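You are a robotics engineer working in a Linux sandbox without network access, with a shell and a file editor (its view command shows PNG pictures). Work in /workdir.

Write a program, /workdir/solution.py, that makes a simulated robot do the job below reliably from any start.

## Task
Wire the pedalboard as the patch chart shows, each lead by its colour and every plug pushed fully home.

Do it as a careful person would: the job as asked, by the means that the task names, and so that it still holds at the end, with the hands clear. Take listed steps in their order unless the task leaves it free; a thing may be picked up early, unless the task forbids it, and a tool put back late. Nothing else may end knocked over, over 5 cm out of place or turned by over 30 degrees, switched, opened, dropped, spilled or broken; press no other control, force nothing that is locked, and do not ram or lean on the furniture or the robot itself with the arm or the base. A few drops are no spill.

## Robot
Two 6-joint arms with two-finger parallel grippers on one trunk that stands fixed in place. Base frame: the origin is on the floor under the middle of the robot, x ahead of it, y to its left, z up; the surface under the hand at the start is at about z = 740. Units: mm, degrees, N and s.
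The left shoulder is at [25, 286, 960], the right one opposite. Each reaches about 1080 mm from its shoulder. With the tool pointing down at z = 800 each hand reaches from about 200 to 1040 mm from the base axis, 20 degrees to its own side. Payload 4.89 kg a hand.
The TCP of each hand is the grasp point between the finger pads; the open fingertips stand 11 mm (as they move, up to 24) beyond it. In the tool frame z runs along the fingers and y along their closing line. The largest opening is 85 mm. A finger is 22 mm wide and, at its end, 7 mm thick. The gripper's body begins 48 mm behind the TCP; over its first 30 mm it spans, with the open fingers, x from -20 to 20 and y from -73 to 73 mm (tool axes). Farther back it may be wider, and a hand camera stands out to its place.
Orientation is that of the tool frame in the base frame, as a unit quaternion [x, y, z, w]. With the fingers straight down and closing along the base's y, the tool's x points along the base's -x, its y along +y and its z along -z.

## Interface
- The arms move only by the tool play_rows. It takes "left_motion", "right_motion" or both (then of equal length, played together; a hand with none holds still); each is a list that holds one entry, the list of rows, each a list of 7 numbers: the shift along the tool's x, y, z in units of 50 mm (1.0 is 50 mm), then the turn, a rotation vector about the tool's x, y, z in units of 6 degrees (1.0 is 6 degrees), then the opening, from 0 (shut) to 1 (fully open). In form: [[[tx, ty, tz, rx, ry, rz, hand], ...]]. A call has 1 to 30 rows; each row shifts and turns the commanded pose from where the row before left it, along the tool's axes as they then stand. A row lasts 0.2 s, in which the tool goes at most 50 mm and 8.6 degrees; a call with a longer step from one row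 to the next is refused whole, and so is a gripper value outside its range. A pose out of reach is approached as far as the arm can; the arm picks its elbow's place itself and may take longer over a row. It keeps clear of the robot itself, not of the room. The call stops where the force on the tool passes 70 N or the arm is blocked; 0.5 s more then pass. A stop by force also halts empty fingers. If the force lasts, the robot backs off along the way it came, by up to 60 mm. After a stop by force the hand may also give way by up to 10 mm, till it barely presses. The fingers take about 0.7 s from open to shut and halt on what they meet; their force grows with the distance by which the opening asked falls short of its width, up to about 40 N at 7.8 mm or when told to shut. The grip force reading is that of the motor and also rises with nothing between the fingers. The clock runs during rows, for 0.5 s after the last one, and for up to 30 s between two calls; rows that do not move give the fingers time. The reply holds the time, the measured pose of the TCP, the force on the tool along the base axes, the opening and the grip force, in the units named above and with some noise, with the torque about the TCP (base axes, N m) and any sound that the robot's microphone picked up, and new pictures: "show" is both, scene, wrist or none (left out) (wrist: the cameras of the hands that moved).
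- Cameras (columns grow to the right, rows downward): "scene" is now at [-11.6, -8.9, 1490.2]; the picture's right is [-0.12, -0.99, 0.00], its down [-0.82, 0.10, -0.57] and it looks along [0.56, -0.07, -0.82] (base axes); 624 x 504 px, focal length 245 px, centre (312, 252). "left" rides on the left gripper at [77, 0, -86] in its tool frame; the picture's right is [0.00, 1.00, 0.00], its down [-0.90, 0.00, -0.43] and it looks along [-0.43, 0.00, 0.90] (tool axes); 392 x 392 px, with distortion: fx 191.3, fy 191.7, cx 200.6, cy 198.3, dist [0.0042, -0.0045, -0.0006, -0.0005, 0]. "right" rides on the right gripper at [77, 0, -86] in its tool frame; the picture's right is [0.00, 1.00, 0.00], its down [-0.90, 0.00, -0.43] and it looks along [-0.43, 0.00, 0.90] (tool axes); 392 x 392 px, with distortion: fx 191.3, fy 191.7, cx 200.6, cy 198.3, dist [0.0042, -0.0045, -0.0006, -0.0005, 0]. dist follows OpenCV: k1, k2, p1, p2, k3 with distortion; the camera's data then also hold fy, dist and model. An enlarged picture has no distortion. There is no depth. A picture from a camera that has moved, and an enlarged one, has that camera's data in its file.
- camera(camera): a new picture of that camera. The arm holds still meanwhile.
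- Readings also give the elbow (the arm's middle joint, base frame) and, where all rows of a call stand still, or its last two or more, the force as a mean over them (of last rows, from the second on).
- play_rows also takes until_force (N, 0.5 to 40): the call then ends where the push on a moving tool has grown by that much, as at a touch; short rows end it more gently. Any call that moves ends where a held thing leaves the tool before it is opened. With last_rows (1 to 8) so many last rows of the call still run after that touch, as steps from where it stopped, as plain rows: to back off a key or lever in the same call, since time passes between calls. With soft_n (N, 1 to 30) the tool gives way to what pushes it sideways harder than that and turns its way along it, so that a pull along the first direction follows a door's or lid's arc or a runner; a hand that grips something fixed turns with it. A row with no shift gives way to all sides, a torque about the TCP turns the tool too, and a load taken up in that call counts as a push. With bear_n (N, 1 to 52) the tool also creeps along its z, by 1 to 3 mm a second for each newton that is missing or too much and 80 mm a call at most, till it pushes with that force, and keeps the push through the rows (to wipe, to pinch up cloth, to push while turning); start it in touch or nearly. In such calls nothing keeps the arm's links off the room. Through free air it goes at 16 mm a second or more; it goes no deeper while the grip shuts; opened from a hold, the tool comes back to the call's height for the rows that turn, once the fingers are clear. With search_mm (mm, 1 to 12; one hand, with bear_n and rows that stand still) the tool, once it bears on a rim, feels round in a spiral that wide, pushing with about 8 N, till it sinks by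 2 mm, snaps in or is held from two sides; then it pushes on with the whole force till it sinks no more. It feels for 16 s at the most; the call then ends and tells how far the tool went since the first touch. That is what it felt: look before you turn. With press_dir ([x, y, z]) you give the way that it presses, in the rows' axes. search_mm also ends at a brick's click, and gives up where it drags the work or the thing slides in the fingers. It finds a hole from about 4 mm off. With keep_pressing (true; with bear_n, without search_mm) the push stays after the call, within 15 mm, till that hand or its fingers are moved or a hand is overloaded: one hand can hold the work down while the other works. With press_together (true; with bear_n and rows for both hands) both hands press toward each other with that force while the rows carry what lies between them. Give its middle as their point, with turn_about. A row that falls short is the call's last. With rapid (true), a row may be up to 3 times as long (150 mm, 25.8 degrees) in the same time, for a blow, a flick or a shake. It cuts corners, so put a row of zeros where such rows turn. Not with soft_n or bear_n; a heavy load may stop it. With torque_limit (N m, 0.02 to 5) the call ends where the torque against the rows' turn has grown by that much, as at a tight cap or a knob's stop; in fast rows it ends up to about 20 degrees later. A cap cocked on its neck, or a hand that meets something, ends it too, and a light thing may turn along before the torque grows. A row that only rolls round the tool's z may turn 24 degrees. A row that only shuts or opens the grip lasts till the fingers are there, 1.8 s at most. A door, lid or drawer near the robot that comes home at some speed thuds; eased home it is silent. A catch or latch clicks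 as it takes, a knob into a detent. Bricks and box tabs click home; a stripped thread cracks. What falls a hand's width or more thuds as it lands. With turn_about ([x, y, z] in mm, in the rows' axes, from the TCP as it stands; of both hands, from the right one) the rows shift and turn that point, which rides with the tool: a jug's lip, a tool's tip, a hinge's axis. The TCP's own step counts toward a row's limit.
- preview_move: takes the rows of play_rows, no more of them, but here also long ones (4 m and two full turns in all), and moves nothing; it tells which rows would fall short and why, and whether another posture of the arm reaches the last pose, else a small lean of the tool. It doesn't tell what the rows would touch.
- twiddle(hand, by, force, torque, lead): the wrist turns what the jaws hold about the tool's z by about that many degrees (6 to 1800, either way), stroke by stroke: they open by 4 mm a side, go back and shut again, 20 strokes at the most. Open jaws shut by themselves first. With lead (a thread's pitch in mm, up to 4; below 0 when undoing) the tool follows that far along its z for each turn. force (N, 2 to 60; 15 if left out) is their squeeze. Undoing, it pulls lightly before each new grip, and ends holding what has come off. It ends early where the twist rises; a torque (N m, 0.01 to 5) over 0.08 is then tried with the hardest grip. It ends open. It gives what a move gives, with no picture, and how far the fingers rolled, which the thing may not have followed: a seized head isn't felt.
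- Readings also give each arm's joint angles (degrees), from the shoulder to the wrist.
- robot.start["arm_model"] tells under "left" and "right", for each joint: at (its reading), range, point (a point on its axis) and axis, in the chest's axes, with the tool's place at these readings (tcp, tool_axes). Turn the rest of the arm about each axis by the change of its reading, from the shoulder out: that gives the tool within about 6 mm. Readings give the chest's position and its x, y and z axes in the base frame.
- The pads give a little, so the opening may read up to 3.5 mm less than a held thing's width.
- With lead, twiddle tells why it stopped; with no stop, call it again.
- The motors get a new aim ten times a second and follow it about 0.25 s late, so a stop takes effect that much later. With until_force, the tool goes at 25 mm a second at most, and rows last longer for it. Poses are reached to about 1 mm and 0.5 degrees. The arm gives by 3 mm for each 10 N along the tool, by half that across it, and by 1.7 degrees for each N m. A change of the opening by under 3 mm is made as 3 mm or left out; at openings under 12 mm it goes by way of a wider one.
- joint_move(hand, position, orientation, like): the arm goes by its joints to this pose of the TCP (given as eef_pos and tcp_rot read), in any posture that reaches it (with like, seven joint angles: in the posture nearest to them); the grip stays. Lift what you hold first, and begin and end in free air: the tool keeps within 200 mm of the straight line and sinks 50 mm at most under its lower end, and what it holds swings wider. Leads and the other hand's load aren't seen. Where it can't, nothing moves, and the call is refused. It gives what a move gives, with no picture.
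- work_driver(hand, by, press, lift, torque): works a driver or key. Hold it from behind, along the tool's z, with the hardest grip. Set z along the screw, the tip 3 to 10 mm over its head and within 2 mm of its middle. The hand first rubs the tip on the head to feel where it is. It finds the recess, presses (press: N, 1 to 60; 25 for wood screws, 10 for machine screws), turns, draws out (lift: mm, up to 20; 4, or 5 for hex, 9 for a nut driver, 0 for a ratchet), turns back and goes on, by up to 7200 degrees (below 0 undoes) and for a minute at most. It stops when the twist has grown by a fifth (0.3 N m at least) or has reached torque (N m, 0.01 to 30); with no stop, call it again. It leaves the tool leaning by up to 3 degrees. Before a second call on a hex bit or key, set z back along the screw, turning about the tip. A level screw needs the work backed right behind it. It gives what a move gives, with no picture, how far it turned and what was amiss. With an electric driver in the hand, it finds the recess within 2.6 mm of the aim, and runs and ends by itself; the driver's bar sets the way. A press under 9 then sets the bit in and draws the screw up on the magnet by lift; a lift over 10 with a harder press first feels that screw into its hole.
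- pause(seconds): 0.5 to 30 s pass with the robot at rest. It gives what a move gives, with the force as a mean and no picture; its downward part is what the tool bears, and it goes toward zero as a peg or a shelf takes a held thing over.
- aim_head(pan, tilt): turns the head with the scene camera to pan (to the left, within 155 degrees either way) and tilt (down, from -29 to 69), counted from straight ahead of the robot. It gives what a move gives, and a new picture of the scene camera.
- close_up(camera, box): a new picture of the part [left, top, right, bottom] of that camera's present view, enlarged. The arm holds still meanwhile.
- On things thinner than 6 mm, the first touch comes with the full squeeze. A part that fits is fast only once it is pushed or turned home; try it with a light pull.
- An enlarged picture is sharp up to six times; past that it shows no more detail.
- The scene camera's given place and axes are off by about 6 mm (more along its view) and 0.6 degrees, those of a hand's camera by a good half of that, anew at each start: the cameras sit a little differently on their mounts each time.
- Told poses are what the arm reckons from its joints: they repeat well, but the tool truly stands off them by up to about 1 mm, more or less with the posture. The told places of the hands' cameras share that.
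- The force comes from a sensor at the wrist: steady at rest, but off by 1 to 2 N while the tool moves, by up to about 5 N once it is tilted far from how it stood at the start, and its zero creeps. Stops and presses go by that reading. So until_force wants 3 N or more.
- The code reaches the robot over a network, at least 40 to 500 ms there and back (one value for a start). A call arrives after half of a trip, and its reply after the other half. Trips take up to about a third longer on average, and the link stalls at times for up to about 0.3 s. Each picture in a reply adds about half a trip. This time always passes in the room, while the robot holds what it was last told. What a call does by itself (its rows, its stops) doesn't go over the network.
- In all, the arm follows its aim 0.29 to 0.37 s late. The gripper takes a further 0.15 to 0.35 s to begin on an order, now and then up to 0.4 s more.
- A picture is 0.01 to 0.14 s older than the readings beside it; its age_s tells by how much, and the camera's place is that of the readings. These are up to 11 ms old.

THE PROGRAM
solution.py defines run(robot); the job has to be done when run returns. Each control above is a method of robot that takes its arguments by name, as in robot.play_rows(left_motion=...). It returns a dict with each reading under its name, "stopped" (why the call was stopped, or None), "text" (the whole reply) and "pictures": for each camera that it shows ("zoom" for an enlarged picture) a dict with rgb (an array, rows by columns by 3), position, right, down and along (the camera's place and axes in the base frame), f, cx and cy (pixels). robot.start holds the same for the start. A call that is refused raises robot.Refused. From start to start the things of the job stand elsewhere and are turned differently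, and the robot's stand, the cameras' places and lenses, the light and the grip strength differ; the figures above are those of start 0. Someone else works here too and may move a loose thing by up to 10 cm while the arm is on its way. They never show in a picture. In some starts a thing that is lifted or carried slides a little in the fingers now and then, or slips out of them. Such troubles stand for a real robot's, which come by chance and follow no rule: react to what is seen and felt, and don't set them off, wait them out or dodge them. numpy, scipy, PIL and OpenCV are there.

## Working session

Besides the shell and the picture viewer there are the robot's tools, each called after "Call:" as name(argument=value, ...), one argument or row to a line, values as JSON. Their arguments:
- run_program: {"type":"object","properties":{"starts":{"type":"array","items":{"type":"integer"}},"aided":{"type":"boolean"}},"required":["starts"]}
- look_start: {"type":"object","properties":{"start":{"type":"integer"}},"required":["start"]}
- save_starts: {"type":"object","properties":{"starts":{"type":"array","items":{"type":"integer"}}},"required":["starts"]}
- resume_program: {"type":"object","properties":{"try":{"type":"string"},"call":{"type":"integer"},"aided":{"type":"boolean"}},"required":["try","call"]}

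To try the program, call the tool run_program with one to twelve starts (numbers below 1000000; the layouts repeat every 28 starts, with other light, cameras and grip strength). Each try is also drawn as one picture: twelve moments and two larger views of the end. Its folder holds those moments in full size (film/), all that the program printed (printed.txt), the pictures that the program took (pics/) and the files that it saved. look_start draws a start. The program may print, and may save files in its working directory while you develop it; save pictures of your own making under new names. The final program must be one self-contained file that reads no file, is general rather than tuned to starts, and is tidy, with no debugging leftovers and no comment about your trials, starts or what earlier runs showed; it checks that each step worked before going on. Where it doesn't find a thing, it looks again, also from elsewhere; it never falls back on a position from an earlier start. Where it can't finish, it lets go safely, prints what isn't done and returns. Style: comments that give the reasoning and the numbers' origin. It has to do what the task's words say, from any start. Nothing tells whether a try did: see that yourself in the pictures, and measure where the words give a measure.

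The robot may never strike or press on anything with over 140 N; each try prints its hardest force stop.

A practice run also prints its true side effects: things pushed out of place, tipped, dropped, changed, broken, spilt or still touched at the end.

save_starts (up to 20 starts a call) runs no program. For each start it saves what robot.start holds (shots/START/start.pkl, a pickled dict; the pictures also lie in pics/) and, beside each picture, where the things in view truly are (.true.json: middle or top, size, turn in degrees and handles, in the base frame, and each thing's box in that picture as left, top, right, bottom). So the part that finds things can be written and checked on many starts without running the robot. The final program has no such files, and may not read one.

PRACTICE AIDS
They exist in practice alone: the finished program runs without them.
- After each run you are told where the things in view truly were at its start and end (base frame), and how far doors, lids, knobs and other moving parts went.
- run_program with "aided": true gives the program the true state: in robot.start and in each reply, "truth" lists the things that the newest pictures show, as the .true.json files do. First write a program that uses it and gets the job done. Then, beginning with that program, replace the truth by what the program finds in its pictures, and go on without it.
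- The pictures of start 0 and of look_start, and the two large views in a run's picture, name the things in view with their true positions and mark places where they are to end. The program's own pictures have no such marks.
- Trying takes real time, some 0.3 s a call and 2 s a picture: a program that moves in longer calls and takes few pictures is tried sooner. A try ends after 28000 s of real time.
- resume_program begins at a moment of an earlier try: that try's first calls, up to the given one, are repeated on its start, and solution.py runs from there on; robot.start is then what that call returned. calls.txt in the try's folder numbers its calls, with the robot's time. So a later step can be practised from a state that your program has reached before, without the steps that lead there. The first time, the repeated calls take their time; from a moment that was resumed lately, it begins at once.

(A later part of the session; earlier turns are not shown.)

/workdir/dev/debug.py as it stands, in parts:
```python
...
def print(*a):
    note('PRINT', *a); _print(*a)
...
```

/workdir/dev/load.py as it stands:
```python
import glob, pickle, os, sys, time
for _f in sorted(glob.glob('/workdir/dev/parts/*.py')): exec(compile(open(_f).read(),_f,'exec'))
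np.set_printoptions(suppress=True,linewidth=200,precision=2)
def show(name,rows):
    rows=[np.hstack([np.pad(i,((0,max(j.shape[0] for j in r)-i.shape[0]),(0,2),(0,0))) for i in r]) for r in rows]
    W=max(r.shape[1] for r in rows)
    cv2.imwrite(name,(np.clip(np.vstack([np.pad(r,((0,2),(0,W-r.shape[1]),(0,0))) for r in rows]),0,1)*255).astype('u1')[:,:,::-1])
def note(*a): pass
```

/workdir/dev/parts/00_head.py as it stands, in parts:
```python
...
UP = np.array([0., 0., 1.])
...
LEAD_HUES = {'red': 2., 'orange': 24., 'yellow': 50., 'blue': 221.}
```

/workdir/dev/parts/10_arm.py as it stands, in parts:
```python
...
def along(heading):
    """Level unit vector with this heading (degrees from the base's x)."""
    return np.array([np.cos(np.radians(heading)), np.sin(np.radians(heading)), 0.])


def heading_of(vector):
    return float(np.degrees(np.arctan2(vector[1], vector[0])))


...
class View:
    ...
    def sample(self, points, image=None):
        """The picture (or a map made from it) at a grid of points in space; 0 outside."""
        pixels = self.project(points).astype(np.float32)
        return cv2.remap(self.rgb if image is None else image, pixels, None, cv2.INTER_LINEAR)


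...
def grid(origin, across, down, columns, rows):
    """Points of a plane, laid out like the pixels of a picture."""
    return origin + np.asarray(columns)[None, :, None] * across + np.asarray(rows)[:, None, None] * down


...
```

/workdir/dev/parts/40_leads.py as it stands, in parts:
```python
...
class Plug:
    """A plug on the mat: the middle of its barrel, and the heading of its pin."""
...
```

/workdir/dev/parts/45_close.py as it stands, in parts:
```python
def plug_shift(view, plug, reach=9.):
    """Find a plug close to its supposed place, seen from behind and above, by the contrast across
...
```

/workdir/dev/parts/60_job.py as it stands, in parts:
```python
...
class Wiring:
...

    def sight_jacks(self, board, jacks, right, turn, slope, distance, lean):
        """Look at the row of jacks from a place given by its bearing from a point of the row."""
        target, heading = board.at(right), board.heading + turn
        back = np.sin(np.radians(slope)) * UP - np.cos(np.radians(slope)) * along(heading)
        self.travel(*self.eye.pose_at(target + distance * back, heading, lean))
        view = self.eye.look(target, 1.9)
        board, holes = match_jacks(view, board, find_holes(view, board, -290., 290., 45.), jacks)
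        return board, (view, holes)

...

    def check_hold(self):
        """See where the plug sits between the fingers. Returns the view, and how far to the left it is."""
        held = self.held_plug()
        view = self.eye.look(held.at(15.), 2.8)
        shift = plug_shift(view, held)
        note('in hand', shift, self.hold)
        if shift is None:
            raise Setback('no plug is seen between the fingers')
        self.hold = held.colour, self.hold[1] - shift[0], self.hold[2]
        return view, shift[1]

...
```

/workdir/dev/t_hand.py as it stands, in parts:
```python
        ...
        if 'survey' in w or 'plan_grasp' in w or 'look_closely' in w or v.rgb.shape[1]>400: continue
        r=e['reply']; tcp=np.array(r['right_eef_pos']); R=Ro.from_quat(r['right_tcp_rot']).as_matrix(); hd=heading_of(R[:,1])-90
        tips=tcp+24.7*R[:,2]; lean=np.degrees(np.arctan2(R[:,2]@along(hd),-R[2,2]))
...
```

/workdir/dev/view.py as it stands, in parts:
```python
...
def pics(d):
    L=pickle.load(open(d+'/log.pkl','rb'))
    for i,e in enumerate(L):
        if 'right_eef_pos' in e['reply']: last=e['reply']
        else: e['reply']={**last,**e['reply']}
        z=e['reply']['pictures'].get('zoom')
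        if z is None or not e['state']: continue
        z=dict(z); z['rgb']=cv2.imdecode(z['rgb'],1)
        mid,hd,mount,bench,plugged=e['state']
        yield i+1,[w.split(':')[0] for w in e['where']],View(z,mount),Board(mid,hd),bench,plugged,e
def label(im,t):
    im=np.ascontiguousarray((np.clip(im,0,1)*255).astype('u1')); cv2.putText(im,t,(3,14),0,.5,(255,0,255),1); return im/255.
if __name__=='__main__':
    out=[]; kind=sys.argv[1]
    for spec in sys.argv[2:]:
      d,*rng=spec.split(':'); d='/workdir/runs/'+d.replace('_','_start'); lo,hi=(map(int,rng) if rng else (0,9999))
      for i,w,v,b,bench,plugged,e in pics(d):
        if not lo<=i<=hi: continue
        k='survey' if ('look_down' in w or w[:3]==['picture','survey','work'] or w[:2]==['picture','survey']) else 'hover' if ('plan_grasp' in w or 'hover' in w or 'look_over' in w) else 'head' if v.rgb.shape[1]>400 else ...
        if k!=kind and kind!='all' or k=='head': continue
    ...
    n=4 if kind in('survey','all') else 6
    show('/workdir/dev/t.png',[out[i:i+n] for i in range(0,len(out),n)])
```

```bash
cd /workdir/dev; python res.py 011 1 3 15 9 | cut -c1-420
```

```text
== 011_start1
 <measure_board -> None>
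#26 yellow@[107. -91.]/-10/1.07 8 | L0 r5.0 h[-1.9,-0.2] h[-0.,-0.4] j(0.2,0.4) p33S d29.1 F14.8
#44 yellow@[ 59. -74.]/32/1.06 7 | L0 r5.0 h[-1.7,-0.9] h[0.3,-0.6] j(-0.0,-0.3) p33S d28.8 F13.2
#62 orange@[-41. -79.]/1/1.10 1 | L0 r5.0 h[-1.4,-0.4] h[-0.4,-0.5] j(0.0,0.3) p33S d28.4 F21.0
#80 orange@[  4. -74.]/-38/1.17 3 | L0 r5.0 h[-0.9,-0.1] h[-0.5,-0.3] j(-0.1,-0.2) p33S d28.8 F13.6
#98 red@[-124. -129.]/4/1.16 2 | L0 r5.0 h[-1.6,-0.7] h[-0.1,-0.5] j(0.0,0.1) p33S d28.8 F14.5
#116 red@[-34. -56.]/-22/1.14 6 | L20 r5.0 E h[-2.1,-0.2] h[-0.5,-0.7] j(0.1,0.4) p33S d28.5 F14.4
#135 blue@[-161. -107.]/3/1.05 4 | L0 r5.0 h[-1.8,-0.8] h[0.,-0.5] j(-0.1,-0.7) p33S d29.0 F18.4
#155 blue@[-142.  -88.]/57/1.03 9 | L0 r5.0 E cov h[-2.2,-0.5] <!! stopped with the plug in hand.> <lay down blue@[   0. -110.]/0/1.00>
#171 blue@[   2. -108.]/-24/1.00 9 | L0 r5.0 E h[1.7,-0.2] h[-1.6,-0.4] j(0.1,0.6) p9! d3.0 F1.2 <search 9.6 stopped in row 3 (right hand): it sank and bears again, or is held from two sides; the commanded po> p33! d14.6 F-3.3 p38 d33.2 F12.5 <press 9 [13.7 -2.4]> p33 d32.7 F-2.2 p38 d33.0 F14.5 ch62.5 <measure_board -> None>
#217 white@[206. -98.]/-22/1.20 5 | L0 r5.0 h[-1.8,-0.3] h[-0.3,-0.4] j(0.3,-0.0) p33S d29.2 F14.5
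#235 white@[ 244. -119.]/-48/1.19 0 | L0 r5.0 h[-2.1,0.4] h[-0.,-0.6] j(0.1,-0.3) p33S d30.1 F13.8
#257 check 1.2 (-0.0 0.0 0.1 0.1 0.1 -0.1 -0.0 0.0 -0.0 103.2) <press 9 None> <!! the fingers shut to 5.9 mm.>
#269 check 1.5 (0.0 -0.0 0.1 0.1 0.1 -0.0 -0.0 -0.0 0.0 103.5) <Not done: a plug is not seen fully home, though it was pressed twice. Plugs left out: none.> <cpu 11.0>  t= 550.8
== 011_start3
 <measure_board -> None>
#26 yellow@[100. -68.]/15/0.88 8 | L0 r5.0 h[-1.1,0.2] h[-0.5,0.2] j(-0.1,0.4) p33S d29.0 F14.9
#44 yellow@[ 52. -80.]/36/0.91 7 | L0 r5.0 h[-0.9,0.2] h[-0.2,0.6] j(0.1,-0.2) p33S d29.1 F14.2
#62 orange@[-61. -98.]/-7/1.03 1 | L0 r5.0 h[-1.3,0.5] h[-0.5,0.5] j(0.0,-0.6) p33S d28.6 F16.0
#80 orange@[-15. -98.]/-49/1.05 3 | L0 r5.0 h[-1.5,0.5] h[0.9,0.6] j(0.1,0.4) p33S d28.9 F11.3
#98 red@[-153. -108.]/-15/1.10 2 | L0 r5.0 E h[-2.2,0.5] h[0.3,0.4] j(0.2,0.1) p33S d28.9 F14.9
#117 red@[-61. -45.]/-6/1.06 6 | L25 r5.0 E cov h[-4.1,0.5] h[0.5,0.4] j(-0.1,0.6) p33S d29.2 F14.7
#136 white@[ 163. -138.]/18/0.86 5 | L0 r5.0 E h[-2.5,-0.,] h[-0.2,0.7] j(-0.1,-0.3) p33S d28.6 F15.3
#155 white@[212. -96.]/-49/1.19 0 | L0 r5.0 h[-1.1,0.6] h[0.7,0.8] j(-0.2,-0.5) p33S d29.2 F15.4
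#173 blue@[-194.  -68.]/-6/0.85 4 | L0 r5.0 E cov h[-0.5,0.5] h[-0.3,0.5] j(0.5,0.2) p33S d28.9 F18.4
#192 blue@[-228.  -71.]/44/1.02 9 | L15 r5.0 E h[-2.8,0.2] h[-1.3,0.4] j(-0.1,0.1) p33S d28.7 F15.5
#215 check 0.3 (-0.1 0.1 0.1 0.1 -0.1 0.1 -0.0 -0.0 -0.1 0.0) <All leads are plugged as the chart shows, and seen fully home.> <cpu 9.4>  t= 547.6
== 011_start9
 <measure_board -> None>
#26 yellow@[146. -91.]/-9/0.93 8 | L0 r5.0 h[-0.7,1.,] h[0.1,1.3] j(0.1,0.7) p33S d28.6 F16.0
#48 yellow@[ 80. -68.]/11/0.91 7 | L0 r5.0 h[-1.3,1.1] h[-0.2,1.2] j(-0.2,-0.2) p33S d29.0 F14.0
#70 red@[-55. -83.]/9/1.14 6 | L0 r5.0 h[-1.5,1.1] h[-0.3,1.,] j(0.5,-0.0) p33S d29.0 F15.9
#92 red@[-99. -87.]/50/1.13 2 | L0 r5.0 h[-1.6,0.5] h[-0.5,1.4] j(-0.1,-0.1) p33S d28.9 F15.0
#114 orange@[  13. -106.]/37/0.86 1 | L0 r4.5 h[-1.3,0.5] h[-0.4,1.3] j(-0.2,-0.4) p33S d29.2 F13.2
#134 orange@[  9. -22.]/40/0.84 3 | nograsp <drag orange@[  3. -19.]/41/0.98 39.0 Grasp(orange@[ 28. -49.]/41/1.00 lean 0 room 5.0 open 16.0 aside 0.0 entr>
#149 orange@[ 10. -69.]/-0/0.85 3 | L0 r5.0 h[0.5,1.1] h[-0.4,1.4] j(0.2,0.4) p9! d2.1 F1.4 <search 8.7 stopped in row 3 (right hand): it sank and bears again, or is held from two sides; the commanded po> p33! d8.9 F1.5 p38 d32.8 F15.8 <press 3 [6.2 3.3]> p33 d27.8 F19.6 p38 d30.8 F23.0 ch62.8 <measure_board -> None>
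#194 blue@[-138. -128.]/-4/1.18 4 | L0 r5.0 E cov h[-1.3,1.3] h[0.2,1.,] j(0.4,0.5) p33S d29.1 F18.1
#213 blue@[-182. -117.]/58/1.12 9 | L0 r5.0 h[-1.5,0.2] h[-0.1,1.4] j(-0.2,0.5) p33S d29.3 F11.5
#231 white@[ 204. -130.]/-13/1.10 5 | L0 r5.0 h[-1.4,1.3] h[0.4,0.8] j(0.4,-0.7) p33S d29.3 F10.8
#249 white@[ 238. -134.]/-73/1.14 0 | L0 r5.0 h[-1.4,1.1] h[2.1,1.4] j(-0.5,-0.1) p33S d31.1 F10.2
#271 check 0.9 (-0.1 -0.0 0.1 102.9 0.0 0.0 0.0 0.0 -0.0 -0.0) <press 3 [-4.5 -0.9]> p33S d29.9 F15.4
#285 check 0.9 (-0.0 0.0 0.2 0.3 -0.0 -0.0 -0.0 0.0 0.0 -0.0) <All leads are plugged as the chart shows, and seen fully home.> <cpu 17.7>  t= 545.1
== 011_start15
 <measure_board -> None>
#26 yellow@[140. -72.]/-5/0.96 8 | L0 r5.0 h[-0.7,-1.1] h[-0.1,-1.2] j(0.1,0.3) p33S d29.0 F15.4
#44 yellow@[ 88. -62.]/21/0.91 7 | L0 r5.0 h[-0.8,-1.2] h[0.7,-1.,] j(-0.0,0.4) p33S d28.7 F12.6
#62 red@[-57. -98.]/21/1.00 6 | L0 r5.0 h[-1.2,-1.2] h[-0.2,-0.9] j(0.0,-0.4) p33S d28.5 F12.6
#80 red@[ -99. -110.]/56/1.06 2 | L0 r5.0 h[-1.7,-1.1] h[1.,-1.1] j(0.1,0.1) p33S d28.8 F13.8
#98 orange@[ -1. -74.]/4/1.00 1 | L0 r5.0 h[-1.3,-1.2] h[-0.,-0.8] j(-0.4,0.2) p33S d29.0 F16.8
#116 orange@[ 61. -35.]/-41/0.93 3 | L22 r5.0 E cov h[-3.3,-0.3] h[-0.8,-0.9] j(0.2,0.2) p33S d28.1 F19.3
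#135 blue@[-164. -132.]/-5/0.94 4 | L0 r5.0 h[-1.7,-1.,] h[-0.5,-1.,] j(0.2,-0.4) p33S d28.6 F19.0
#153 blue@[-211. -112.]/63/0.79 9 | L0 r5.0 h[-1.3,-1.1] h[0.4,-1.4] j(-0.1,-0.0) p33S d28.6 F15.8
#171 white@[288.  46.]/19/0.89 5 | L25 r5.0 h[-3.7,-1.4] h[-0.4,-1.,] j(-0.1,1.5) p33S d27.1 F23.1
#193 white@[233. -30.]/-36/1.07 0 | nograsp <drag white@[233. -29.]/-36/1.15 59.0 Grasp(white@[199. -77.]/-31/1.00 lean 0 room 5.0 open 16.0 aside 0.0 entr>
#208 white@[ 255. -123.]/-54/1.04 0 | L0 r5.0 h[-2.,-0.3] h[-0.4,-0.8] j(-0.0,-1.5) p33S d29.7 F14.4
#230 check 0.5 (-0.0 0.0 0.1 0.4 -0.2 -0.0 0.0 0.0 0.1 -0.2) <All leads are plugged as the chart shows, and seen fully home.> <cpu 12.5>  t= 492.9
```

```bash
cd /workdir/dev; python res.py 011 12 22 | cut -c1-520; awk '$2>="#172" && $2<="#200" && length($2)==4' runs/011_start1/log.txt | cut -c1-200 | grep -v "travel"
```

```text
== 011_start12
 <measure_board -> None>
#26 yellow@[  84. -105.]/21/1.01 8 | L2 r5.0 h[-1.1,0.9] h[-0.3,0.9] j(-0.7,-0.4) p33S d29.7 F10.4
#44 yellow@[  31. -107.]/39/1.08 7 | L0 r5.0 h[-0.8,0.7] h[-0.4,0.6] j(0.3,0.1) p33S d29.5 F16.0
#62 orange@[-66. -97.]/1/1.04 1 | L0 r5.0 h[-1.4,0.7] h[0.1,0.7] j(0.1,0.6) p33S d29.4 F15.3
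#80 orange@[-20. -91.]/-45/1.10 3 | L0 r5.0 h[-1.,,0.7] h[0.3,0.9] j(0.1,-0.2) p33S d28.9 F15.1
#98 red@[-155.  -88.]/-8/1.20 2 | L0 r5.0 E h[-1.2,0.7] h[-0.5,0.7] j(-0.0,-0.4) p33S d29.2 F12.1
#119 red@[-84. -45.]/9/1.17 6 <!! it shows in another place each time.>
#129 red@[-84. -45.]/9/1.14 6 <!! it shows in another place each time.>
#139 red@[-84. -44.]/8/1.14 6 <!! it shows in another place each time.>
#149 red@[-84. -44.]/9/1.14 6 <!! it shows in another place each time.>
#159 white@[210. -81.]/-25/1.15 5 | L0 r5.0 h[0.,0.6] h[-0.5,0.9] j(0.0,0.1) p33S d30.3 F12.6
#179 white@[ 176. -133.]/-84/0.89 0 | L0 r5.0 E h[-4.7,0.1] h[4.,0.9] j(-0.0,0.7) p9! d2.7 F0.6 <search 12.4 stopped in row 3 (right hand): it sank and bears again, or is held from two sides; the commanded p> p33 d28.1 F17.8 p38 d33.3 F16.5 <press 0 [12.   1.6]> p33 d30.9 F8.0 p38 d34.2 F14.0 ch44.0 <measure_board -> None>
#226 blue@[-315.  -22.]/16/0.98 4 | L0 r5.0 E h[-0.9,0.6] h[0.1,0.7] j(-0.2,-0.0) p33S d29.7 F9.8
#247 blue@[-229.  -29.]/41/1.07 9 | nograsp <drag blue@[-230.  -29.]/41/1.09 59.0 Grasp(blue@[-194.  -75.]/31/1.00 lean 0 room 5.0 open 16.0 aside 0.0 entr>
#262 blue@[-236. -120.]/57/1.08 9 | L5 r5.0 E h[-1.5,0.8] h[-0.9,0.7] j(-0.2,-0.5) p9! d3.9 F-1.1 <search 18.8 stopped in row 3 (right hand): it sank and bears again, or is held from two sides; the commanded p> p33S d29.0 F20.9
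#281 red@[-76. -44.]/9/0.89 6 <!! it is no longer where it was.>
#285 red@[-77. -43.]/9/0.91 6 | L25 r5.0 E cov <!! it is no longer where it was.>
#291 red@[-77. -43.]/9/0.90 6 <!! it is no longer where it was.>
#295 red@[-77. -43.]/9/0.91 6 <!! it is no longer where it was.>
#299 red@[-77. -44.]/9/0.91 6 <!! it is no longer where it was.>
#303 red@[-76. -44.]/9/0.92 6 <!! it is no longer where it was.>
#307 red@[-77. -44.]/9/0.90 6 <!! it is no longer where it was.>
#311 red@[-76. -44.]/9/0.90 6 <!! it is no longer where it was.>
#315 red@[-76. -44.]/9/0.92 6 <!! it is no longer where it was.>
#319 red@[-77. -44.]/9/0.90 6 | L25 r5.0 E cov <!! stopped beside the plug.>
#328 red@[-77. -44.]/12/0.91 6 | L20 r5.0 E cov <drag red@[-77. -43.]/9/0.95 39.0 Grasp(red@[-71. -81.]/9/1.00 lean 0 room 5.0 open 16.0 aside 0.0 entry [-18. > <Not done: too many setbacks. Plugs left out: red.> <cpu 19.7>  t= 683.9
== 011_start22
 <measure_board -> None>
#26 yellow@[ 148. -108.]/5/1.02 8 | L0 r-1.0 h[-1.4,0.5] h[-0.3,0.4] j(-0.1,2.0) p33! d23.2 F-6.9 p38S d31.3 F18.2
#46 yellow@[ 82. -75.]/70/1.11 7 | L0 r5.0 h[1.7,0.2] h[-1.,,0.5] j(0.8,2.8) p9! d2.0 F0.0 <search 8.7 stopped in row 3 (right hand): it sank and bears again, or is held from two sides; the commanded po> p33! d8.8 F0.9 p38! d9.6 F-0.1 <!! it did not go in.> <lay down yellow@[ 112. -150.]/0/1.00>
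#67 yellow@[ 67. -89.]/46/0.98 7 | L0 r5.0 h[1.1,0.6] h[-0.8,0.6] j(0.1,0.7) p9! d1.2 F0.3 <search 8.6 stopped in row 3 (right hand): it sank and bears again, or is held from two sides; the commanded po> p33! d8.6 F0.6 p38! d10.6 F-2.4 <!! it did not go in.> <lay down yellow@[152. -90.]/0/1.00>
#92 yellow@[144. -43.]/-6/1.01 7 | L22 r5.0 E cov <drag yellow@[144. -42.]/-5/1.03 59.0 Grasp(yellow@[ 146. -100.]/30/1.00 lean 0 room 5.0 open 16.0 aside 0.0 en>
#106 yellow@[ 74. -96.]/50/1.10 7 | L0 r5.0 h[0.3,0.3] h[-1.1,0.5] j(0.5,1.4) p33S d28.9 F17.0
#124 red@[-61. -89.]/-4/1.14 6 | L0 r4.5 h[-1.4,0.5] h[0.5,0.6] j(0.0,0.2) p33! d17.6 F-1.7 p38!S d29.5 F-0.6
#142 red@[ -60. -124.]/80/1.14 2 | L0 r5.0 h[1.9,0.4] h[-1.3,0.7] j(0.5,-2.5) p9! d1.6 F0.0 <search 8.4 stopped in row 3 (right hand): it sank and bears again, or is held from two sides; the commanded po> p33! d8.4 F1.2 p38! d10.5 F-1.3 <!! it did not go in.> <lay down red@[-120. -120.]/0/1.00> ch27.8
#163 red@[-79. -84.]/58/1.10 2 | L0 r5.0 h[2.1,0.6] h[-0.7,0.6] j(-1.0,4.0) p9! d1.8 F-0.3 <search 8.8 stopped in row 3 (right hand): it sank and bears again, or is held from two sides; the commanded po> p33! d10.2 F-1.0 p38! d13.0 F2.5 <!! it did not go in.> <lay down red@[-152.  -90.]/0/1.00> ch28.0
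#184 red@[-95. -71.]/45/1.12 2 | L0 r5.0 <drag red@[-95. -70.]/44/1.17 39.0 Grasp(red@[-68. -97.]/49/1.00 lean 0 room 5.0 open 16.0 aside 0.0 entry None>
#198 red@[-133. -118.]/60/1.15 2 | L0 r5.0 h[0.4,0.3] h[-0.9,0.4] j(-1.0,3.3) p33! d21.4 F-7.9 p38S d28.9 F21.4
#217 orange@[ -25. -119.]/0/1.17 1 | L0 r5.0 E h[-0.8,0.4] h[0.2,0.4] j(0.2,0.5) p33S d28.7 F16.5
#240 orange@[  12. -107.]/-58/1.15 3 | L0 r5.0 h[-1.1,-0.,] h[0.9,0.5] j(-0.3,0.1) p33S d28.3 F19.2
#258 white@[ 186. -112.]/-24/0.82 5 | L0 r4.0 E <!! stopped beside the plug.>
#271 white@[ 178. -111.]/-19/0.88 5 | L0 r5.0 E h[-1.,,0.4] h[0.2,0.5] j(0.0,0.0) p9! d-2.2 F0.9 <search 4.7 stopped in row 3 (right hand): it sank and bears again, or is held from two sides; the commanded po> <!! the pin did not find the hole.> <lay down white@[  16. -120.]/0/1.00>
#291 white@[ 162. -130.]/-68/1.16 5 | L0 r5.0 <drag white@[ 159. -129.]/-71/1.18 39.0 Grasp(white@[ 123. -142.]/-71/1.00 lean 0 room 5.0 open 16.0 aside 0.0 >
#306 white@[131. -95.]/-175/0.80 5 | L0 r5.0 E h[-0.8,0.3] <!! stopped with the plug in hand.> <lay down white@[  56. -120.]/0/1.00> ch53.0 <measure_board -> None>
#342 blue@[-182. -133.]/37/1.00 4 | L0 r5.0 h[-0.8,0.4] h[-0.1,0.5] j(-0.4,2.3) p33S d28.7 F16.0
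#360 blue@[-213. -149.]/66/1.01 9 | L0 r5.0 h[-0.6,-0.,] h[-0.7,0.2] j(0.0,-0.1) p33S d29.7 F15.7
#378 white@[ 107. -109.]/-161/0.83 5 <!! it is no longer where it was.>
#386 white@[ 106. -108.]/-162/0.86 5 <!! it is no longer where it was.>
#394 white@[ 106. -108.]/-162/0.82 5 <!! it is no longer where it was.>
#402 white@[ 106. -109.]/-162/0.88 5 <!! it is no longer where it was.>
#410 white@[ 106. -108.]/-162/0.85 5 <!! it is no longer where it was.>
#418 white@[ 106. -107.]/-164/0.82 5 <!! it is no longer where it was.>
#426 white@[ 106. -109.]/-162/0.88 5 <!! it is no longer where it was.> <Not done: too many setbacks. Plugs left out: white, white.> <cpu 25.4>  t= 898.5
 355.6 #173 grasp Grasp(blue@[   5. -106.]/-23/1.06 lean 0 room 5.0 open 24.0 aside 0.0 entry [ 1. -2.  0.]) covered False
 361.0 #175     go:131<feel:805<take:1059 [   3.7 -107.6   -1.8] F [ 0.6 -0.3  1.4] gap 0.0
 362.4 #176     grip:150<take:1060<plug_in:1159 [   3.9 -107.6   -1.6] F [ 0.8 -0.6  0.7] gap 24.2
 365.1 #177     go:131<feel:805<take:1061 [   3.4 -107.2  -18.4] F [0.8 0.7 1.6] gap 24.2
 366.5 #178     grip:150<take:1064<plug_in:1159 [   3.5 -107.2  -19.4] F [0.8 0.4 1.1] gap 13.7
 366.5 #179 in hand [ 1.7 -0.2] (blue -1.7 -6.9)
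 381.0 #180     go:131<feel:805<plug_in:1165 [209.  -57.3  16.1] F [-0.8 -0.1  0.3] gap 13.7
 381.0 #181 in hand [-1.6 -0.4] (blue -3.4 -6.9)
 381.0 #181 jack 9 seen 0.1 0.6
 382.5 #182     go:131<line_up:1122<plug_in:1167 [208.6 -47.9  16.5] F [-1.1  0.5 -0.1] gap 13.7
 385.2 #183     go:131<shift:145<push:1131 [208.5 -40.7  17. ] F [-0.8 -1.2  0.3] gap 13.7 stopped in row 10 (right hand): the force on the tool changed by as mu
 385.2 #183 push 9.0 False snapped False depth 3.0 force 1.2
 391.1 #184     search:154<plug_in:1170<step:1279 [207.8 -33.3  21.1] F [ 0.5 -3.4 -0.2] gap 13.7 stopped in row 3 (right hand): it sank and bears again, or is held fro
 391.1 #184 search 9.6 stopped in row 3 (right hand): it sank and bears again, or is held from two sides; the commanded pose is now the measured one
 393.4 #185     go:131<shift:145<push:1131 [209.  -28.1  20.3] F [ 1.9  3.3 -1.6] gap 13.7 stopped in row 8 (right hand): the force on the tool changed by as muc
 393.4 #185 push 33.5 False snapped False depth 14.6 force -3.3
 397.3 #186     go:131<shift:145<push:1131 [211.5  -9.5  20. ] F [  5.6 -12.5  -2.7] gap 13.7
 397.3 #186 push 38.0 True snapped False depth 33.2 force 12.5
 398.5 #187     go:131<shift:145<push:1134 [211.3  -9.7  19.7] F [ 7.9  2.8 -4.4] gap 13.7
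 400.4 #188     grip:150<release:1145<plug_in:1179 [211.3  -9.8  19.6] F [ 0.2 -0.3 -0.3] gap 25.4
 402.0 #189     go:131<shift:145<rise:824 [208.5  -7.7 101.5] F [ 0.3 -0.1  0.6] gap 25.4
 403.3 #191 press 9 [13.7 -2.4]
 407.2 #192     go:131<feel:805<press_again:1193 [208.3 -15.6  20.1] F [0.7 0.6 0. ] gap 25.4
 408.9 #193     grip:150<press_again:1194<plug_in:1181 [211.2 -15.8  19.5] F [6.5 2.3 0. ] gap 14.0
 409.9 #194     go:131<shift:145<push:1131 [211.2 -15.8  19.5] F [ 6.7  2.2 -0.1] gap 14.0
 409.9 #194 push 33.5 True snapped False depth 32.7 force -2.2
 410.9 #195     go:131<shift:145<push:1134 [211.2 -15.8  19.5] F [ 7.   2.1 -0.1] gap 14.0
 412.6 #196     go:131<shift:145<push:1131 [212.  -15.1  19.9] F [  5.  -14.5   1.5] gap 14.0
 412.6 #196 push 38.0 True snapped False depth 33.0 force 14.5
 413.8 #197     go:131<shift:145<push:1134 [212.  -15.3  19.6] F [ 8.2  1.5 -0.1] gap 14.0
 415.5 #198     grip:150<release:1145<press_again:1200 [212.1 -15.3  19.7] F [ 0.4  0.7 -0.4] gap 25.4
 417.2 #199     go:131<shift:145<rise:824 [208.8 -22.1 100.8] F [0.6 0.6 0.1] gap 25.4
```

```bash
cd /workdir/dev; cat > hand.py <<'EOF'
# hand.py RUN_START lo hi : in-hand pictures with truth relative to the fingertips
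exec(open("view.py").read().split("if __name__")[0])
out=[]
for spec in sys.argv[1:]:
    d,lo,hi=spec.split(':'); d='/workdir/runs/'+d.replace('_','_start')
    for i,w,v,b,bench,plugged,e in pics(d):
        if not int(lo)<=i<=int(hi) or v.rgb.shape[1]>400 or 'look_down' in w or 'sight_jacks' in w: continue
        r=e['reply']; tcp=np.array(r['right_eef_pos']); R=Rotation.from_quat(r['right_tcp_rot']).as_matrix(); hd=heading_of(R[:,1])-90
        tips=tcp+24.7*R[:,2]
        tr=min([t for t in r.get('truth',[]) if 'plug' in t['name']],key=lambda t:np.linalg.norm(t['centre']-tips),default=None)
        if tr: 
            m=np.array(tr['centre'])-9*along(hd)
            print(spec[:6],i,w[2],tr['name'].split()[0],'z',tr['centre'][2],'tilt',tr['tilt'],'from tips',np.array([(m-tips)@x for x in (along(hd),along(hd+90),UP)]).round(1))
        out.append(label(cv2.resize(v.rgb[::-1,::-1],None,fx=.8,fy=.8,interpolation=cv2.INTER_AREA),'%s #%d'%(d.split('start')[-1],i)))
show('/workdir/dev/t.png',[out[i:i+6] for i in range(0,len(out),6)])
EOF
timeout 100 python hand.py 011_1:156:200 011_9:135:180 011_9:270:280
```

```text
011_1: 157 look red z 784.0 tilt 90 from tips [  15.4  -86.3 -106.6]
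011_1: 163 look blue z 747.0 tilt 91 from tips [2.  0.6 6.9]
011_1: 173 look blue z 765.0 tilt 83 from tips [  -1.9   -1.7 -126.1]
011_1: 179 look blue z 749.0 tilt 79 from tips [-1.3 -0.6  9.4]
011_1: 181 look blue z 784.0 tilt 82 from tips [-1.7  0.4  8.9]
011_1: 191 look blue z 788.0 tilt 83 from tips [ 13.   -2.5 -60.8]
011_9: 136 look red z 784.0 tilt 90 from tips [  54.1  -28.9 -165.9]
011_9: 138 look red z 784.0 tilt 90 from tips [  50.5  -34.5 -166.1]
011_9: 151 look red z 784.0 tilt 90 from tips [  58.8  -66.8 -105.9]
011_9: 156 look orange z 747.0 tilt 82 from tips [-0.3  0.2  7. ]
011_9: 158 look orange z 784.0 tilt 82 from tips [0.3 0.3 7.4]
011_9: 168 look orange z 784.0 tilt 91 from tips [  8.5   2.4 -65.1]
011_9: 270 look white z 784.0 tilt 90 from tips [  41.3  -18.  -169.3]
011_9: 271 look white z 784.0 tilt 90 from tips [  41.3  -18.  -169.3]
011_9: 273 look orange z 784.0 tilt 91 from tips [ -1.7  -2.1 -64.8]
```

View /workdir/dev/t.png

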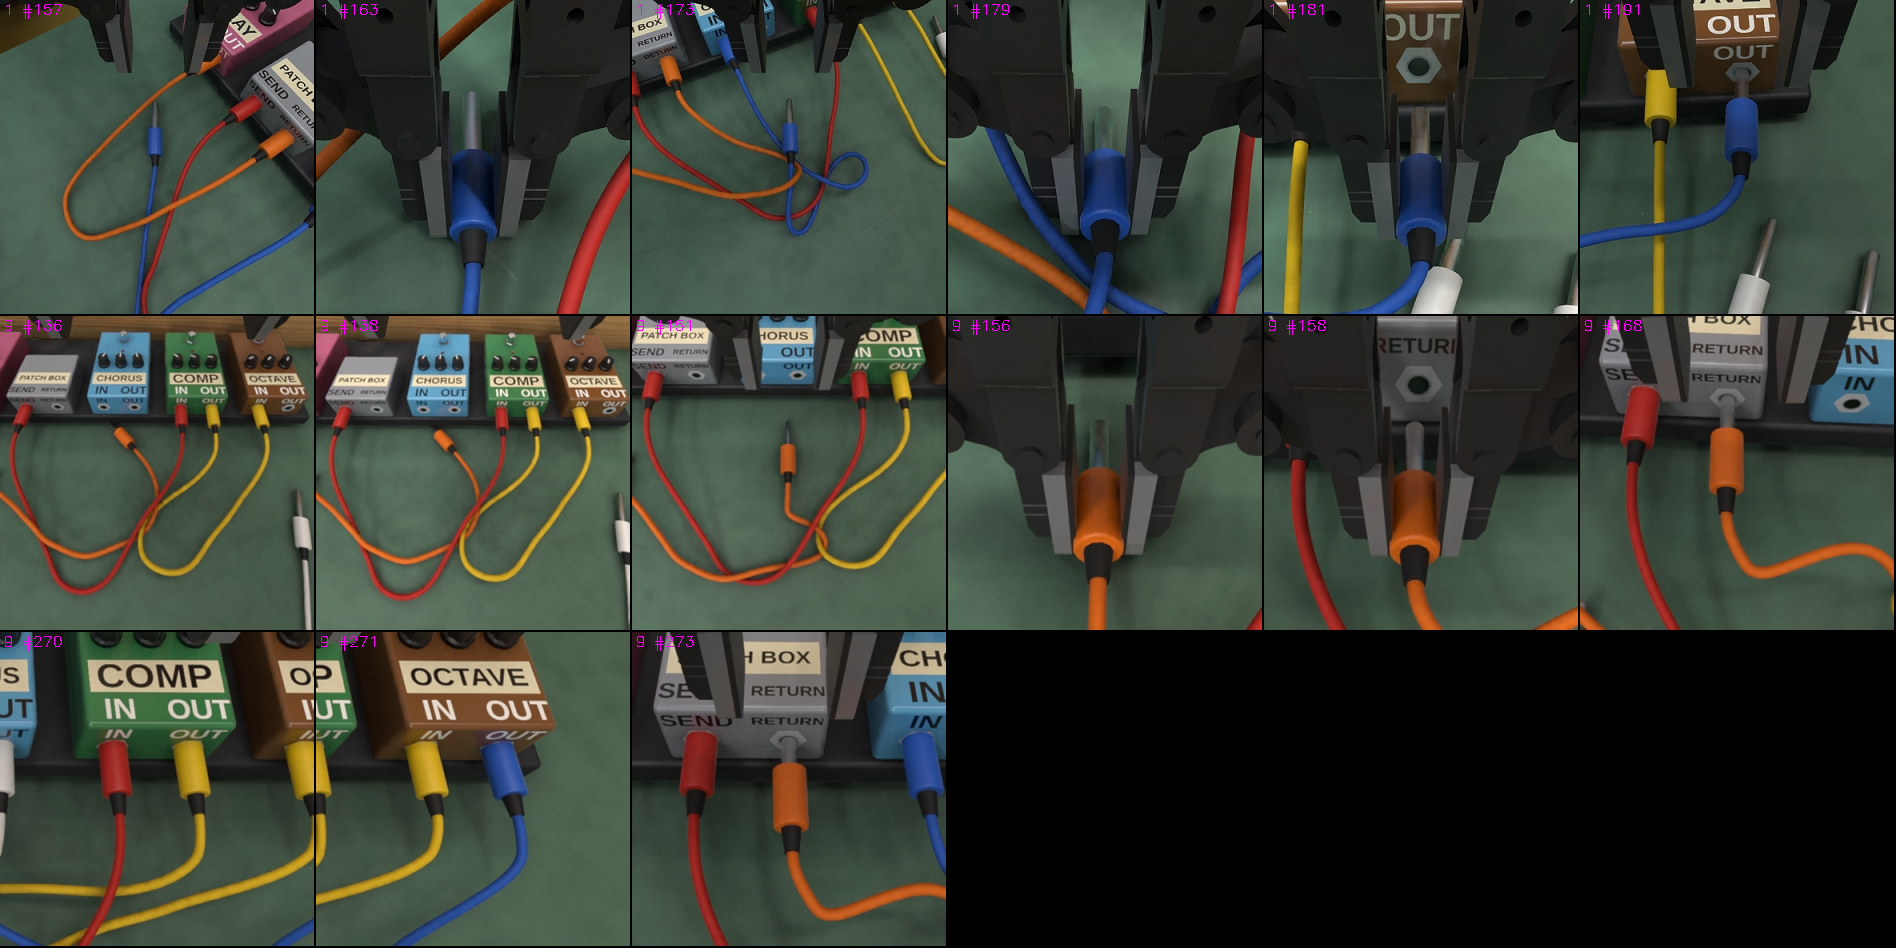

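```bash
cd /workdir/dev; cat > t_pitch.py <<'EOF'
exec(open("view.py").read().split("if __name__")[0])
D=[]
for d in sorted(glob.glob('/workdir/runs/009_start*')+glob.glob('/workdir/runs/01[1-9]_start*')):
    if not os.path.exists(d+'/log.pkl'): continue
    for i,w,v,b,bench,plugged,e in pics(d):
        if v.rgb.shape[1]>400 or not ('check_hold' in w or w[2:4]==['look','plug_in']): continue
        r=e['reply']; tcp=np.array(r['right_eef_pos']); R=Rotation.from_quat(r['right_tcp_rot']).as_matrix(); hd=heading_of(R[:,1])-90
        tips=tcp+24.7*R[:,2]; lean=np.degrees(np.arctan2(R[:,2]@along(hd),-R[2,2]))
        tr=min([t for t in r.get('truth',[]) if 'plug' in t['name']],key=lambda t:np.linalg.norm(t['centre']-tips),default=None)
        if not tr or np.linalg.norm(tr['centre']-tips)>25: continue
        D.append(dict(id='%s#%d'%(d[-11:].replace('start','').strip('/'),i),v=v,tips=tips,hd=hd,lean=lean,tr=tr,second=tips[2]>765,bench=bench))
pickle.dump(D,open('H.pkl','wb')); print(len(D))
print([(x['id'],x['tr']['tilt'],x['tr']['yaw']) for x in D if abs(x['tr']['tilt']-90)>2])
EOF
timeout 300 python t_pitch.py
```

```text
184
[('009_0#165', 93, 174.0), ('009_8#194', 85, 49.0), ('009_8#196', 85, 105.0), ('011_1#179', 79, -93.0), ('011_1#181', 82, -63.0), ('011_12#166', 87, 106.0), ('011_12#187', 87, 48.0), ('011_12#189', 87, 132.0), ('011_22#34', 93, 140.0), ('011_22#36', 93, 132.0), ('011_22#53', 82, -158.0), ('011_22#55', 82, 137.0), ('011_22#74', 83, 178.0), ('011_22#76', 83, 136.0), ('011_22#131', 93, 128.0), ('011_22#133', 93, 132.0), ('011_22#149', 83, -144.0), ('011_22#151', 83, 136.0), ('011_22#170', 82, -167.0), ('011_22#172', 82, 136.0), ('011_22#279', 100, 109.0), ('011_22#281', 100, 131.0), ('011_22#318', 76, 127.0), ('011_9#156', 82, -46.0), ('011_9#158',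 82, -44.0)]
```

```bash
cd /workdir/dev; cat > t_p2.py <<'EOF'
exec(open("load.py").read())
D=pickle.load(open('H.pkl','rb'))
def measure(view,plug):
    ahead = along(plug.heading); left = np.cross(view.place - plug.middle, ahead); left /= np.linalg.norm(left)
    axes = np.array([ahead, left, np.cross(ahead, left)])
    def ring(station, radius, angles):
        angles = np.radians(np.r_[angles, np.negative(angles)])
        return np.column_stack([np.full_like(angles, station), radius * np.sin(angles), radius * np.cos(angles)])
    def colours(spots, shifts): return view.sample(plug.middle + (shifts[:, None] + spots) @ axes)
    def contrast(outer, inner, shifts):
        outer, inner = colours(outer, shifts), colours(inner, shifts)
        return (outer - inner) / (outer.max(axis=2) + inner.max(axis=2) + 0.1)[..., None]
    r=plug_shift(view,plug)
    if r is None: return None
    rear=np.r_[r,0]
    sh=[ring(13+s,7.,np.arange(5,60,7.)) for s in (1,-1)]
    shifts=rear+np.outer(np.arange(-7,6,.1),[1,0,0])
    sc=np.sqrt(np.linalg.norm(contrast(*sh,shifts),axis=2)).mean(1); w=np.maximum(sc-.9*sc.max(),0)
    d1=w@shifts[:,0]/w.sum()-r[0]
    strip=view.sample(plug.middle+grid(rear,np.array([0,1.,0]),np.array([1.,0,0]),np.arange(-12,12,.25),np.arange(62,-32,-.25))@axes)
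    return r,d1,strip
out=[];rows=[]
for x in D:
    p=Plug(x['tr']['name'].split()[0],x['tips']+2*along(x['hd'])+(6.3-11*np.sin(np.radians(x['lean'])))*UP,x['hd'])
    m=measure(x['v'],p)
    if m is None: print('none',x['id']); continue
    x['d1']=m[1]; x['strip']=m[2]
    true=np.array(x['tr']['centre'])-9*along(x['hd'])+9*np.sin(np.radians(90-x['tr']['tilt']))*UP
    rows.append((x['tr']['tilt'],m[1],x['lean'],x['second'],(true-p.middle)[2],list(LEAD_HUES).index(p.colour) if p.colour!='white' else 4))
    if abs(x['tr']['tilt']-90)>2: print(x['id'],p.colour,x['tr']['tilt'],'h %.1f d1 %.1f'%(rows[-1][4],m[1]),m[0])
R=np.array(rows,float); ok=abs(R[:,0]-90)<=1
for c in range(5):
  for s in (0,1):
    k=ok&(R[:,5]==c)&(R[:,3]==s)&(R[:,2]<6); print(c,s,k.sum(),'%.2f %.2f'%(R[k,1].mean(),R[k,1].std()),R[k,1].min().round(1),R[k,1].max().round(1))
k=ok&(R[:,2]>=6); print(np.c_[R[k,2],R[k,1],R[k,0]].round(1).tolist())
sel=[x for x in D if 'strip' in x and x['second']]
sel=[x for x in sel if abs(x['tr']['tilt']-90)>2]+[x for x in sel if abs(x['tr']['tilt']-90)<=2][::2]
out=[label(np.clip(x['strip']*1.5,0,1),'%d'%x['tr']['tilt']) for x in sel]
show('t.png',[out[i:i+19] for i in range(0,len(out),19)])
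EOF
timeout 300 python t_p2.py
```

```text
009_0#165 blue 93 h 0.5 d1 1.0 [-1.37 -0.51]
009_8#194 white 85 h 0.8 d1 -2.4 [-2.52  0.65]
009_8#196 white 85 h 0.9 d1 -1.8 [-1.79  1.18]
011_1#179 blue 79 h 4.9 d1 -2.7 [ 1.75 -0.16]
011_1#181 blue 82 h 3.9 d1 -1.4 [ 0.16 -0.48]
011_12#166 white 87 h 2.2 d1 -0.3 [1.1  0.44]
011_12#187 white 87 h 1.9 d1 2.4 [-4.73  0.18]
011_12#189 white 87 h 2.4 d1 -0.7 [-0.7  0.9]
011_22#34 yellow 93 h 0.1 d1 1.3 [-1.99  0.56]
011_22#36 yellow 93 h 0.2 d1 1.4 [-2.21  0.46]
011_22#53 yellow 82 h 0.8 d1 -2.3 [1.48 0.12]
011_22#55 yellow 82 h 1.3 d1 -2.1 [0.54 0.57]
011_22#74 yellow 83 h 0.7 d1 -2.0 [1.11 0.6 ]
011_22#76 yellow 83 h 1.1 d1 -1.8 [0.34 0.65]
011_22#131 red 93 h 0.2 d1 1.4 [-1.4   0.57]
011_22#133 red 93 h -0.1 d1 1.6 [-0.9   0.59]
011_22#149 red 83 h 1.2 d1 -1.7 [2.11 0.32]
011_22#151 red 83 h 1.1 d1 -1.5 [0.86 0.7 ]
011_22#170 red 82 h 0.4 d1 -2.4 [1.4  0.57]
011_22#172 red 82 h 0.7 d1 -2.3 [0.74 0.63]
011_22#279 white 100 h 2.6 d1 4.1 [-0.9   0.36]
011_22#281 white 100 h 1.9 d1 4.2 [-0.72  0.38]
011_22#318 white 76 h 4.1 d1 -3.6 [-0.86  0.29]
011_9#156 orange 82 h 1.9 d1 -1.9 [0.74 1.13]
011_9#158 orange 82 h 2.3 d1 -1.7 [0.31 1.43]
0 0 12 0.17 0.12 -0.0 0.4
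0 1 12 0.21 0.23 -0.2 0.5
1 0 14 0.18 0.16 -0.2 0.5
1 1 14 0.29 0.16 -0.1 0.6
2 0 16 0.07 0.16 -0.3 0.3
2 1 16 0.19 0.17 -0.1 0.6
3 0 11 0.15 0.20 -0.2 0.5
3 1 10 0.27 0.15 0.1 0.5
4 0 10 0.15 0.21 -0.2 0.4
4 1 10 0.20 0.20 -0.1 0.5
[[15.1, 0.5, 90.0], [14.8, 0.0, 90.0], [19.9, 0.3, 90.0], [20.0, 0.5, 90.0], [10.2, 0.1, 90.0], [10.2, 0.2, 90.0], [15.1, -0.0, 90.0], [15.1, 0.3, 90.0], [10.3, 0.3, 90.0], [10.2, 0.4, 90.0], [10.0, -0.1, 90.0], [10.1, 0.1, 90.0], [10.1, 0.1, 90.0], [10.2, 0.5, 90.0], [25.1, -1.7, 90.0], [25.2, -1.7, 90.0], [10.3, 0.4, 90.0], [9.9, 0.5, 90.0], [10.2, 0.2, 91.0], [10.4, 0.7, 91.0], [20.3, -0.2, 90.0], [20.2, -0.1, 90.0], [22.4, -0.0, 90.0], [22.5, 0.2, 90.0], [25.0, 0.4, 90.0], [25.1, 0.6, 90.0], [25.3, 0.0, 90.0], [25.2, 0.2, 90.0], [15.0, 0.1, 90.0], [15.2, 0.4, 90.0]]Traceback (most recent call last):
  File "/workdir/dev/t_p2.py", line 38, in <module>
    out=[label(np.clip(x['strip']*1.5,0,1),'%d'%x['tr']['tilt']) for x in sel]
         ^^^^^
NameError: name 'label' is not defined
```

View /workdir/dev/t.png

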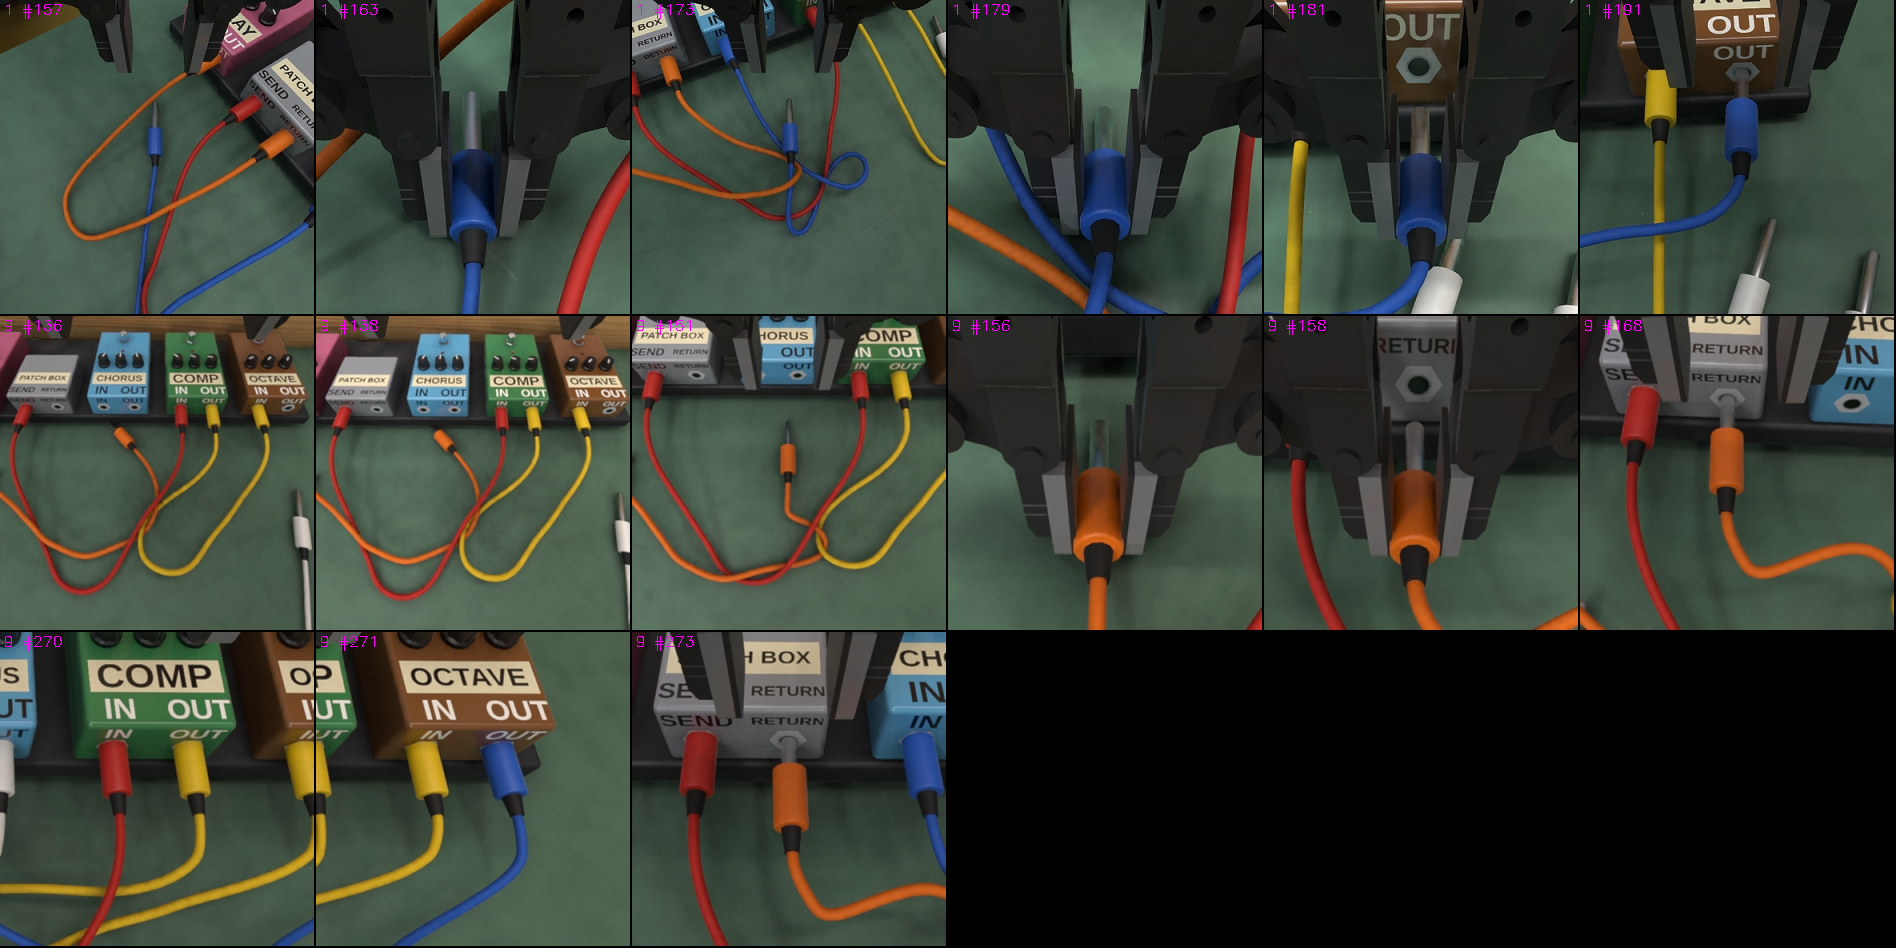

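```bash
cd /workdir/dev; timeout 100 python view.py all 011_12:113:125 011_12:281:293 011_12:319:341 011_22:378:386; cp t.png t2.png; timeout 100 python hand.py 011_12:181:204 011_1:250:265 011_22:272:322
```

```text
011_12 181 look white z 747.0 tilt 88 from tips [   0.9    0.4 -142. ]
011_12 187 look white z 747.0 tilt 87 from tips [1.2 0.9 7.8]
011_12 189 look white z 783.0 tilt 87 from tips [ 2.  -0.1  8.3]
011_12 200 look white z 784.0 tilt 90 from tips [ 15.4   0.4 -64.3]
011_1: 253 look white z 784.0 tilt 90 from tips [  40.5  -18.7 -169.1]
011_1: 254 look white z 784.0 tilt 90 from tips [  40.5  -18.7 -169.1]
011_1: 255 look white z 784.0 tilt 90 from tips [  40.5  -18.7 -169.1]
011_1: 256 look white z 784.0 tilt 90 from tips [  40.5  -18.7 -169.1]
011_1: 257 look white z 784.0 tilt 90 from tips [  40.5  -18.7 -169.1]
011_1: 259 look blue z 783.0 tilt 92 from tips [-10.3   6.4 -65. ]
011_1: 265 look white z 784.0 tilt 90 from tips [  42.4  -18.  -168.8]
011_22 273 look white z 750.0 tilt 98 from tips [   1.    -2.2 -141. ]
011_22 279 look white z 751.0 tilt 100 from tips [ 1.3 -0.4 10.5]
011_22 281 look white z 787.0 tilt 100 from tips [ 1.3 -1.1  9.7]
011_22 293 look white z 747.0 tilt 84 from tips [  -1.8   -0.5 -143.9]
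011_22 295 look white z 747.0 tilt 84 from tips [  13.1  -61.3 -203. ]
011_22 308 look white z 754.0 tilt 68 from tips [ -10.7   -4.3 -136.9]
011_22 310 look white z 754.0 tilt 68 from tips [   7.    -0.3 -137.1]
011_22 312 look white z 754.0 tilt 68 from tips [  -8.3   -0.1 -136.3]
011_22 318 look white z 750.0 tilt 76 from tips [-5.6 -1.   8.3]
```

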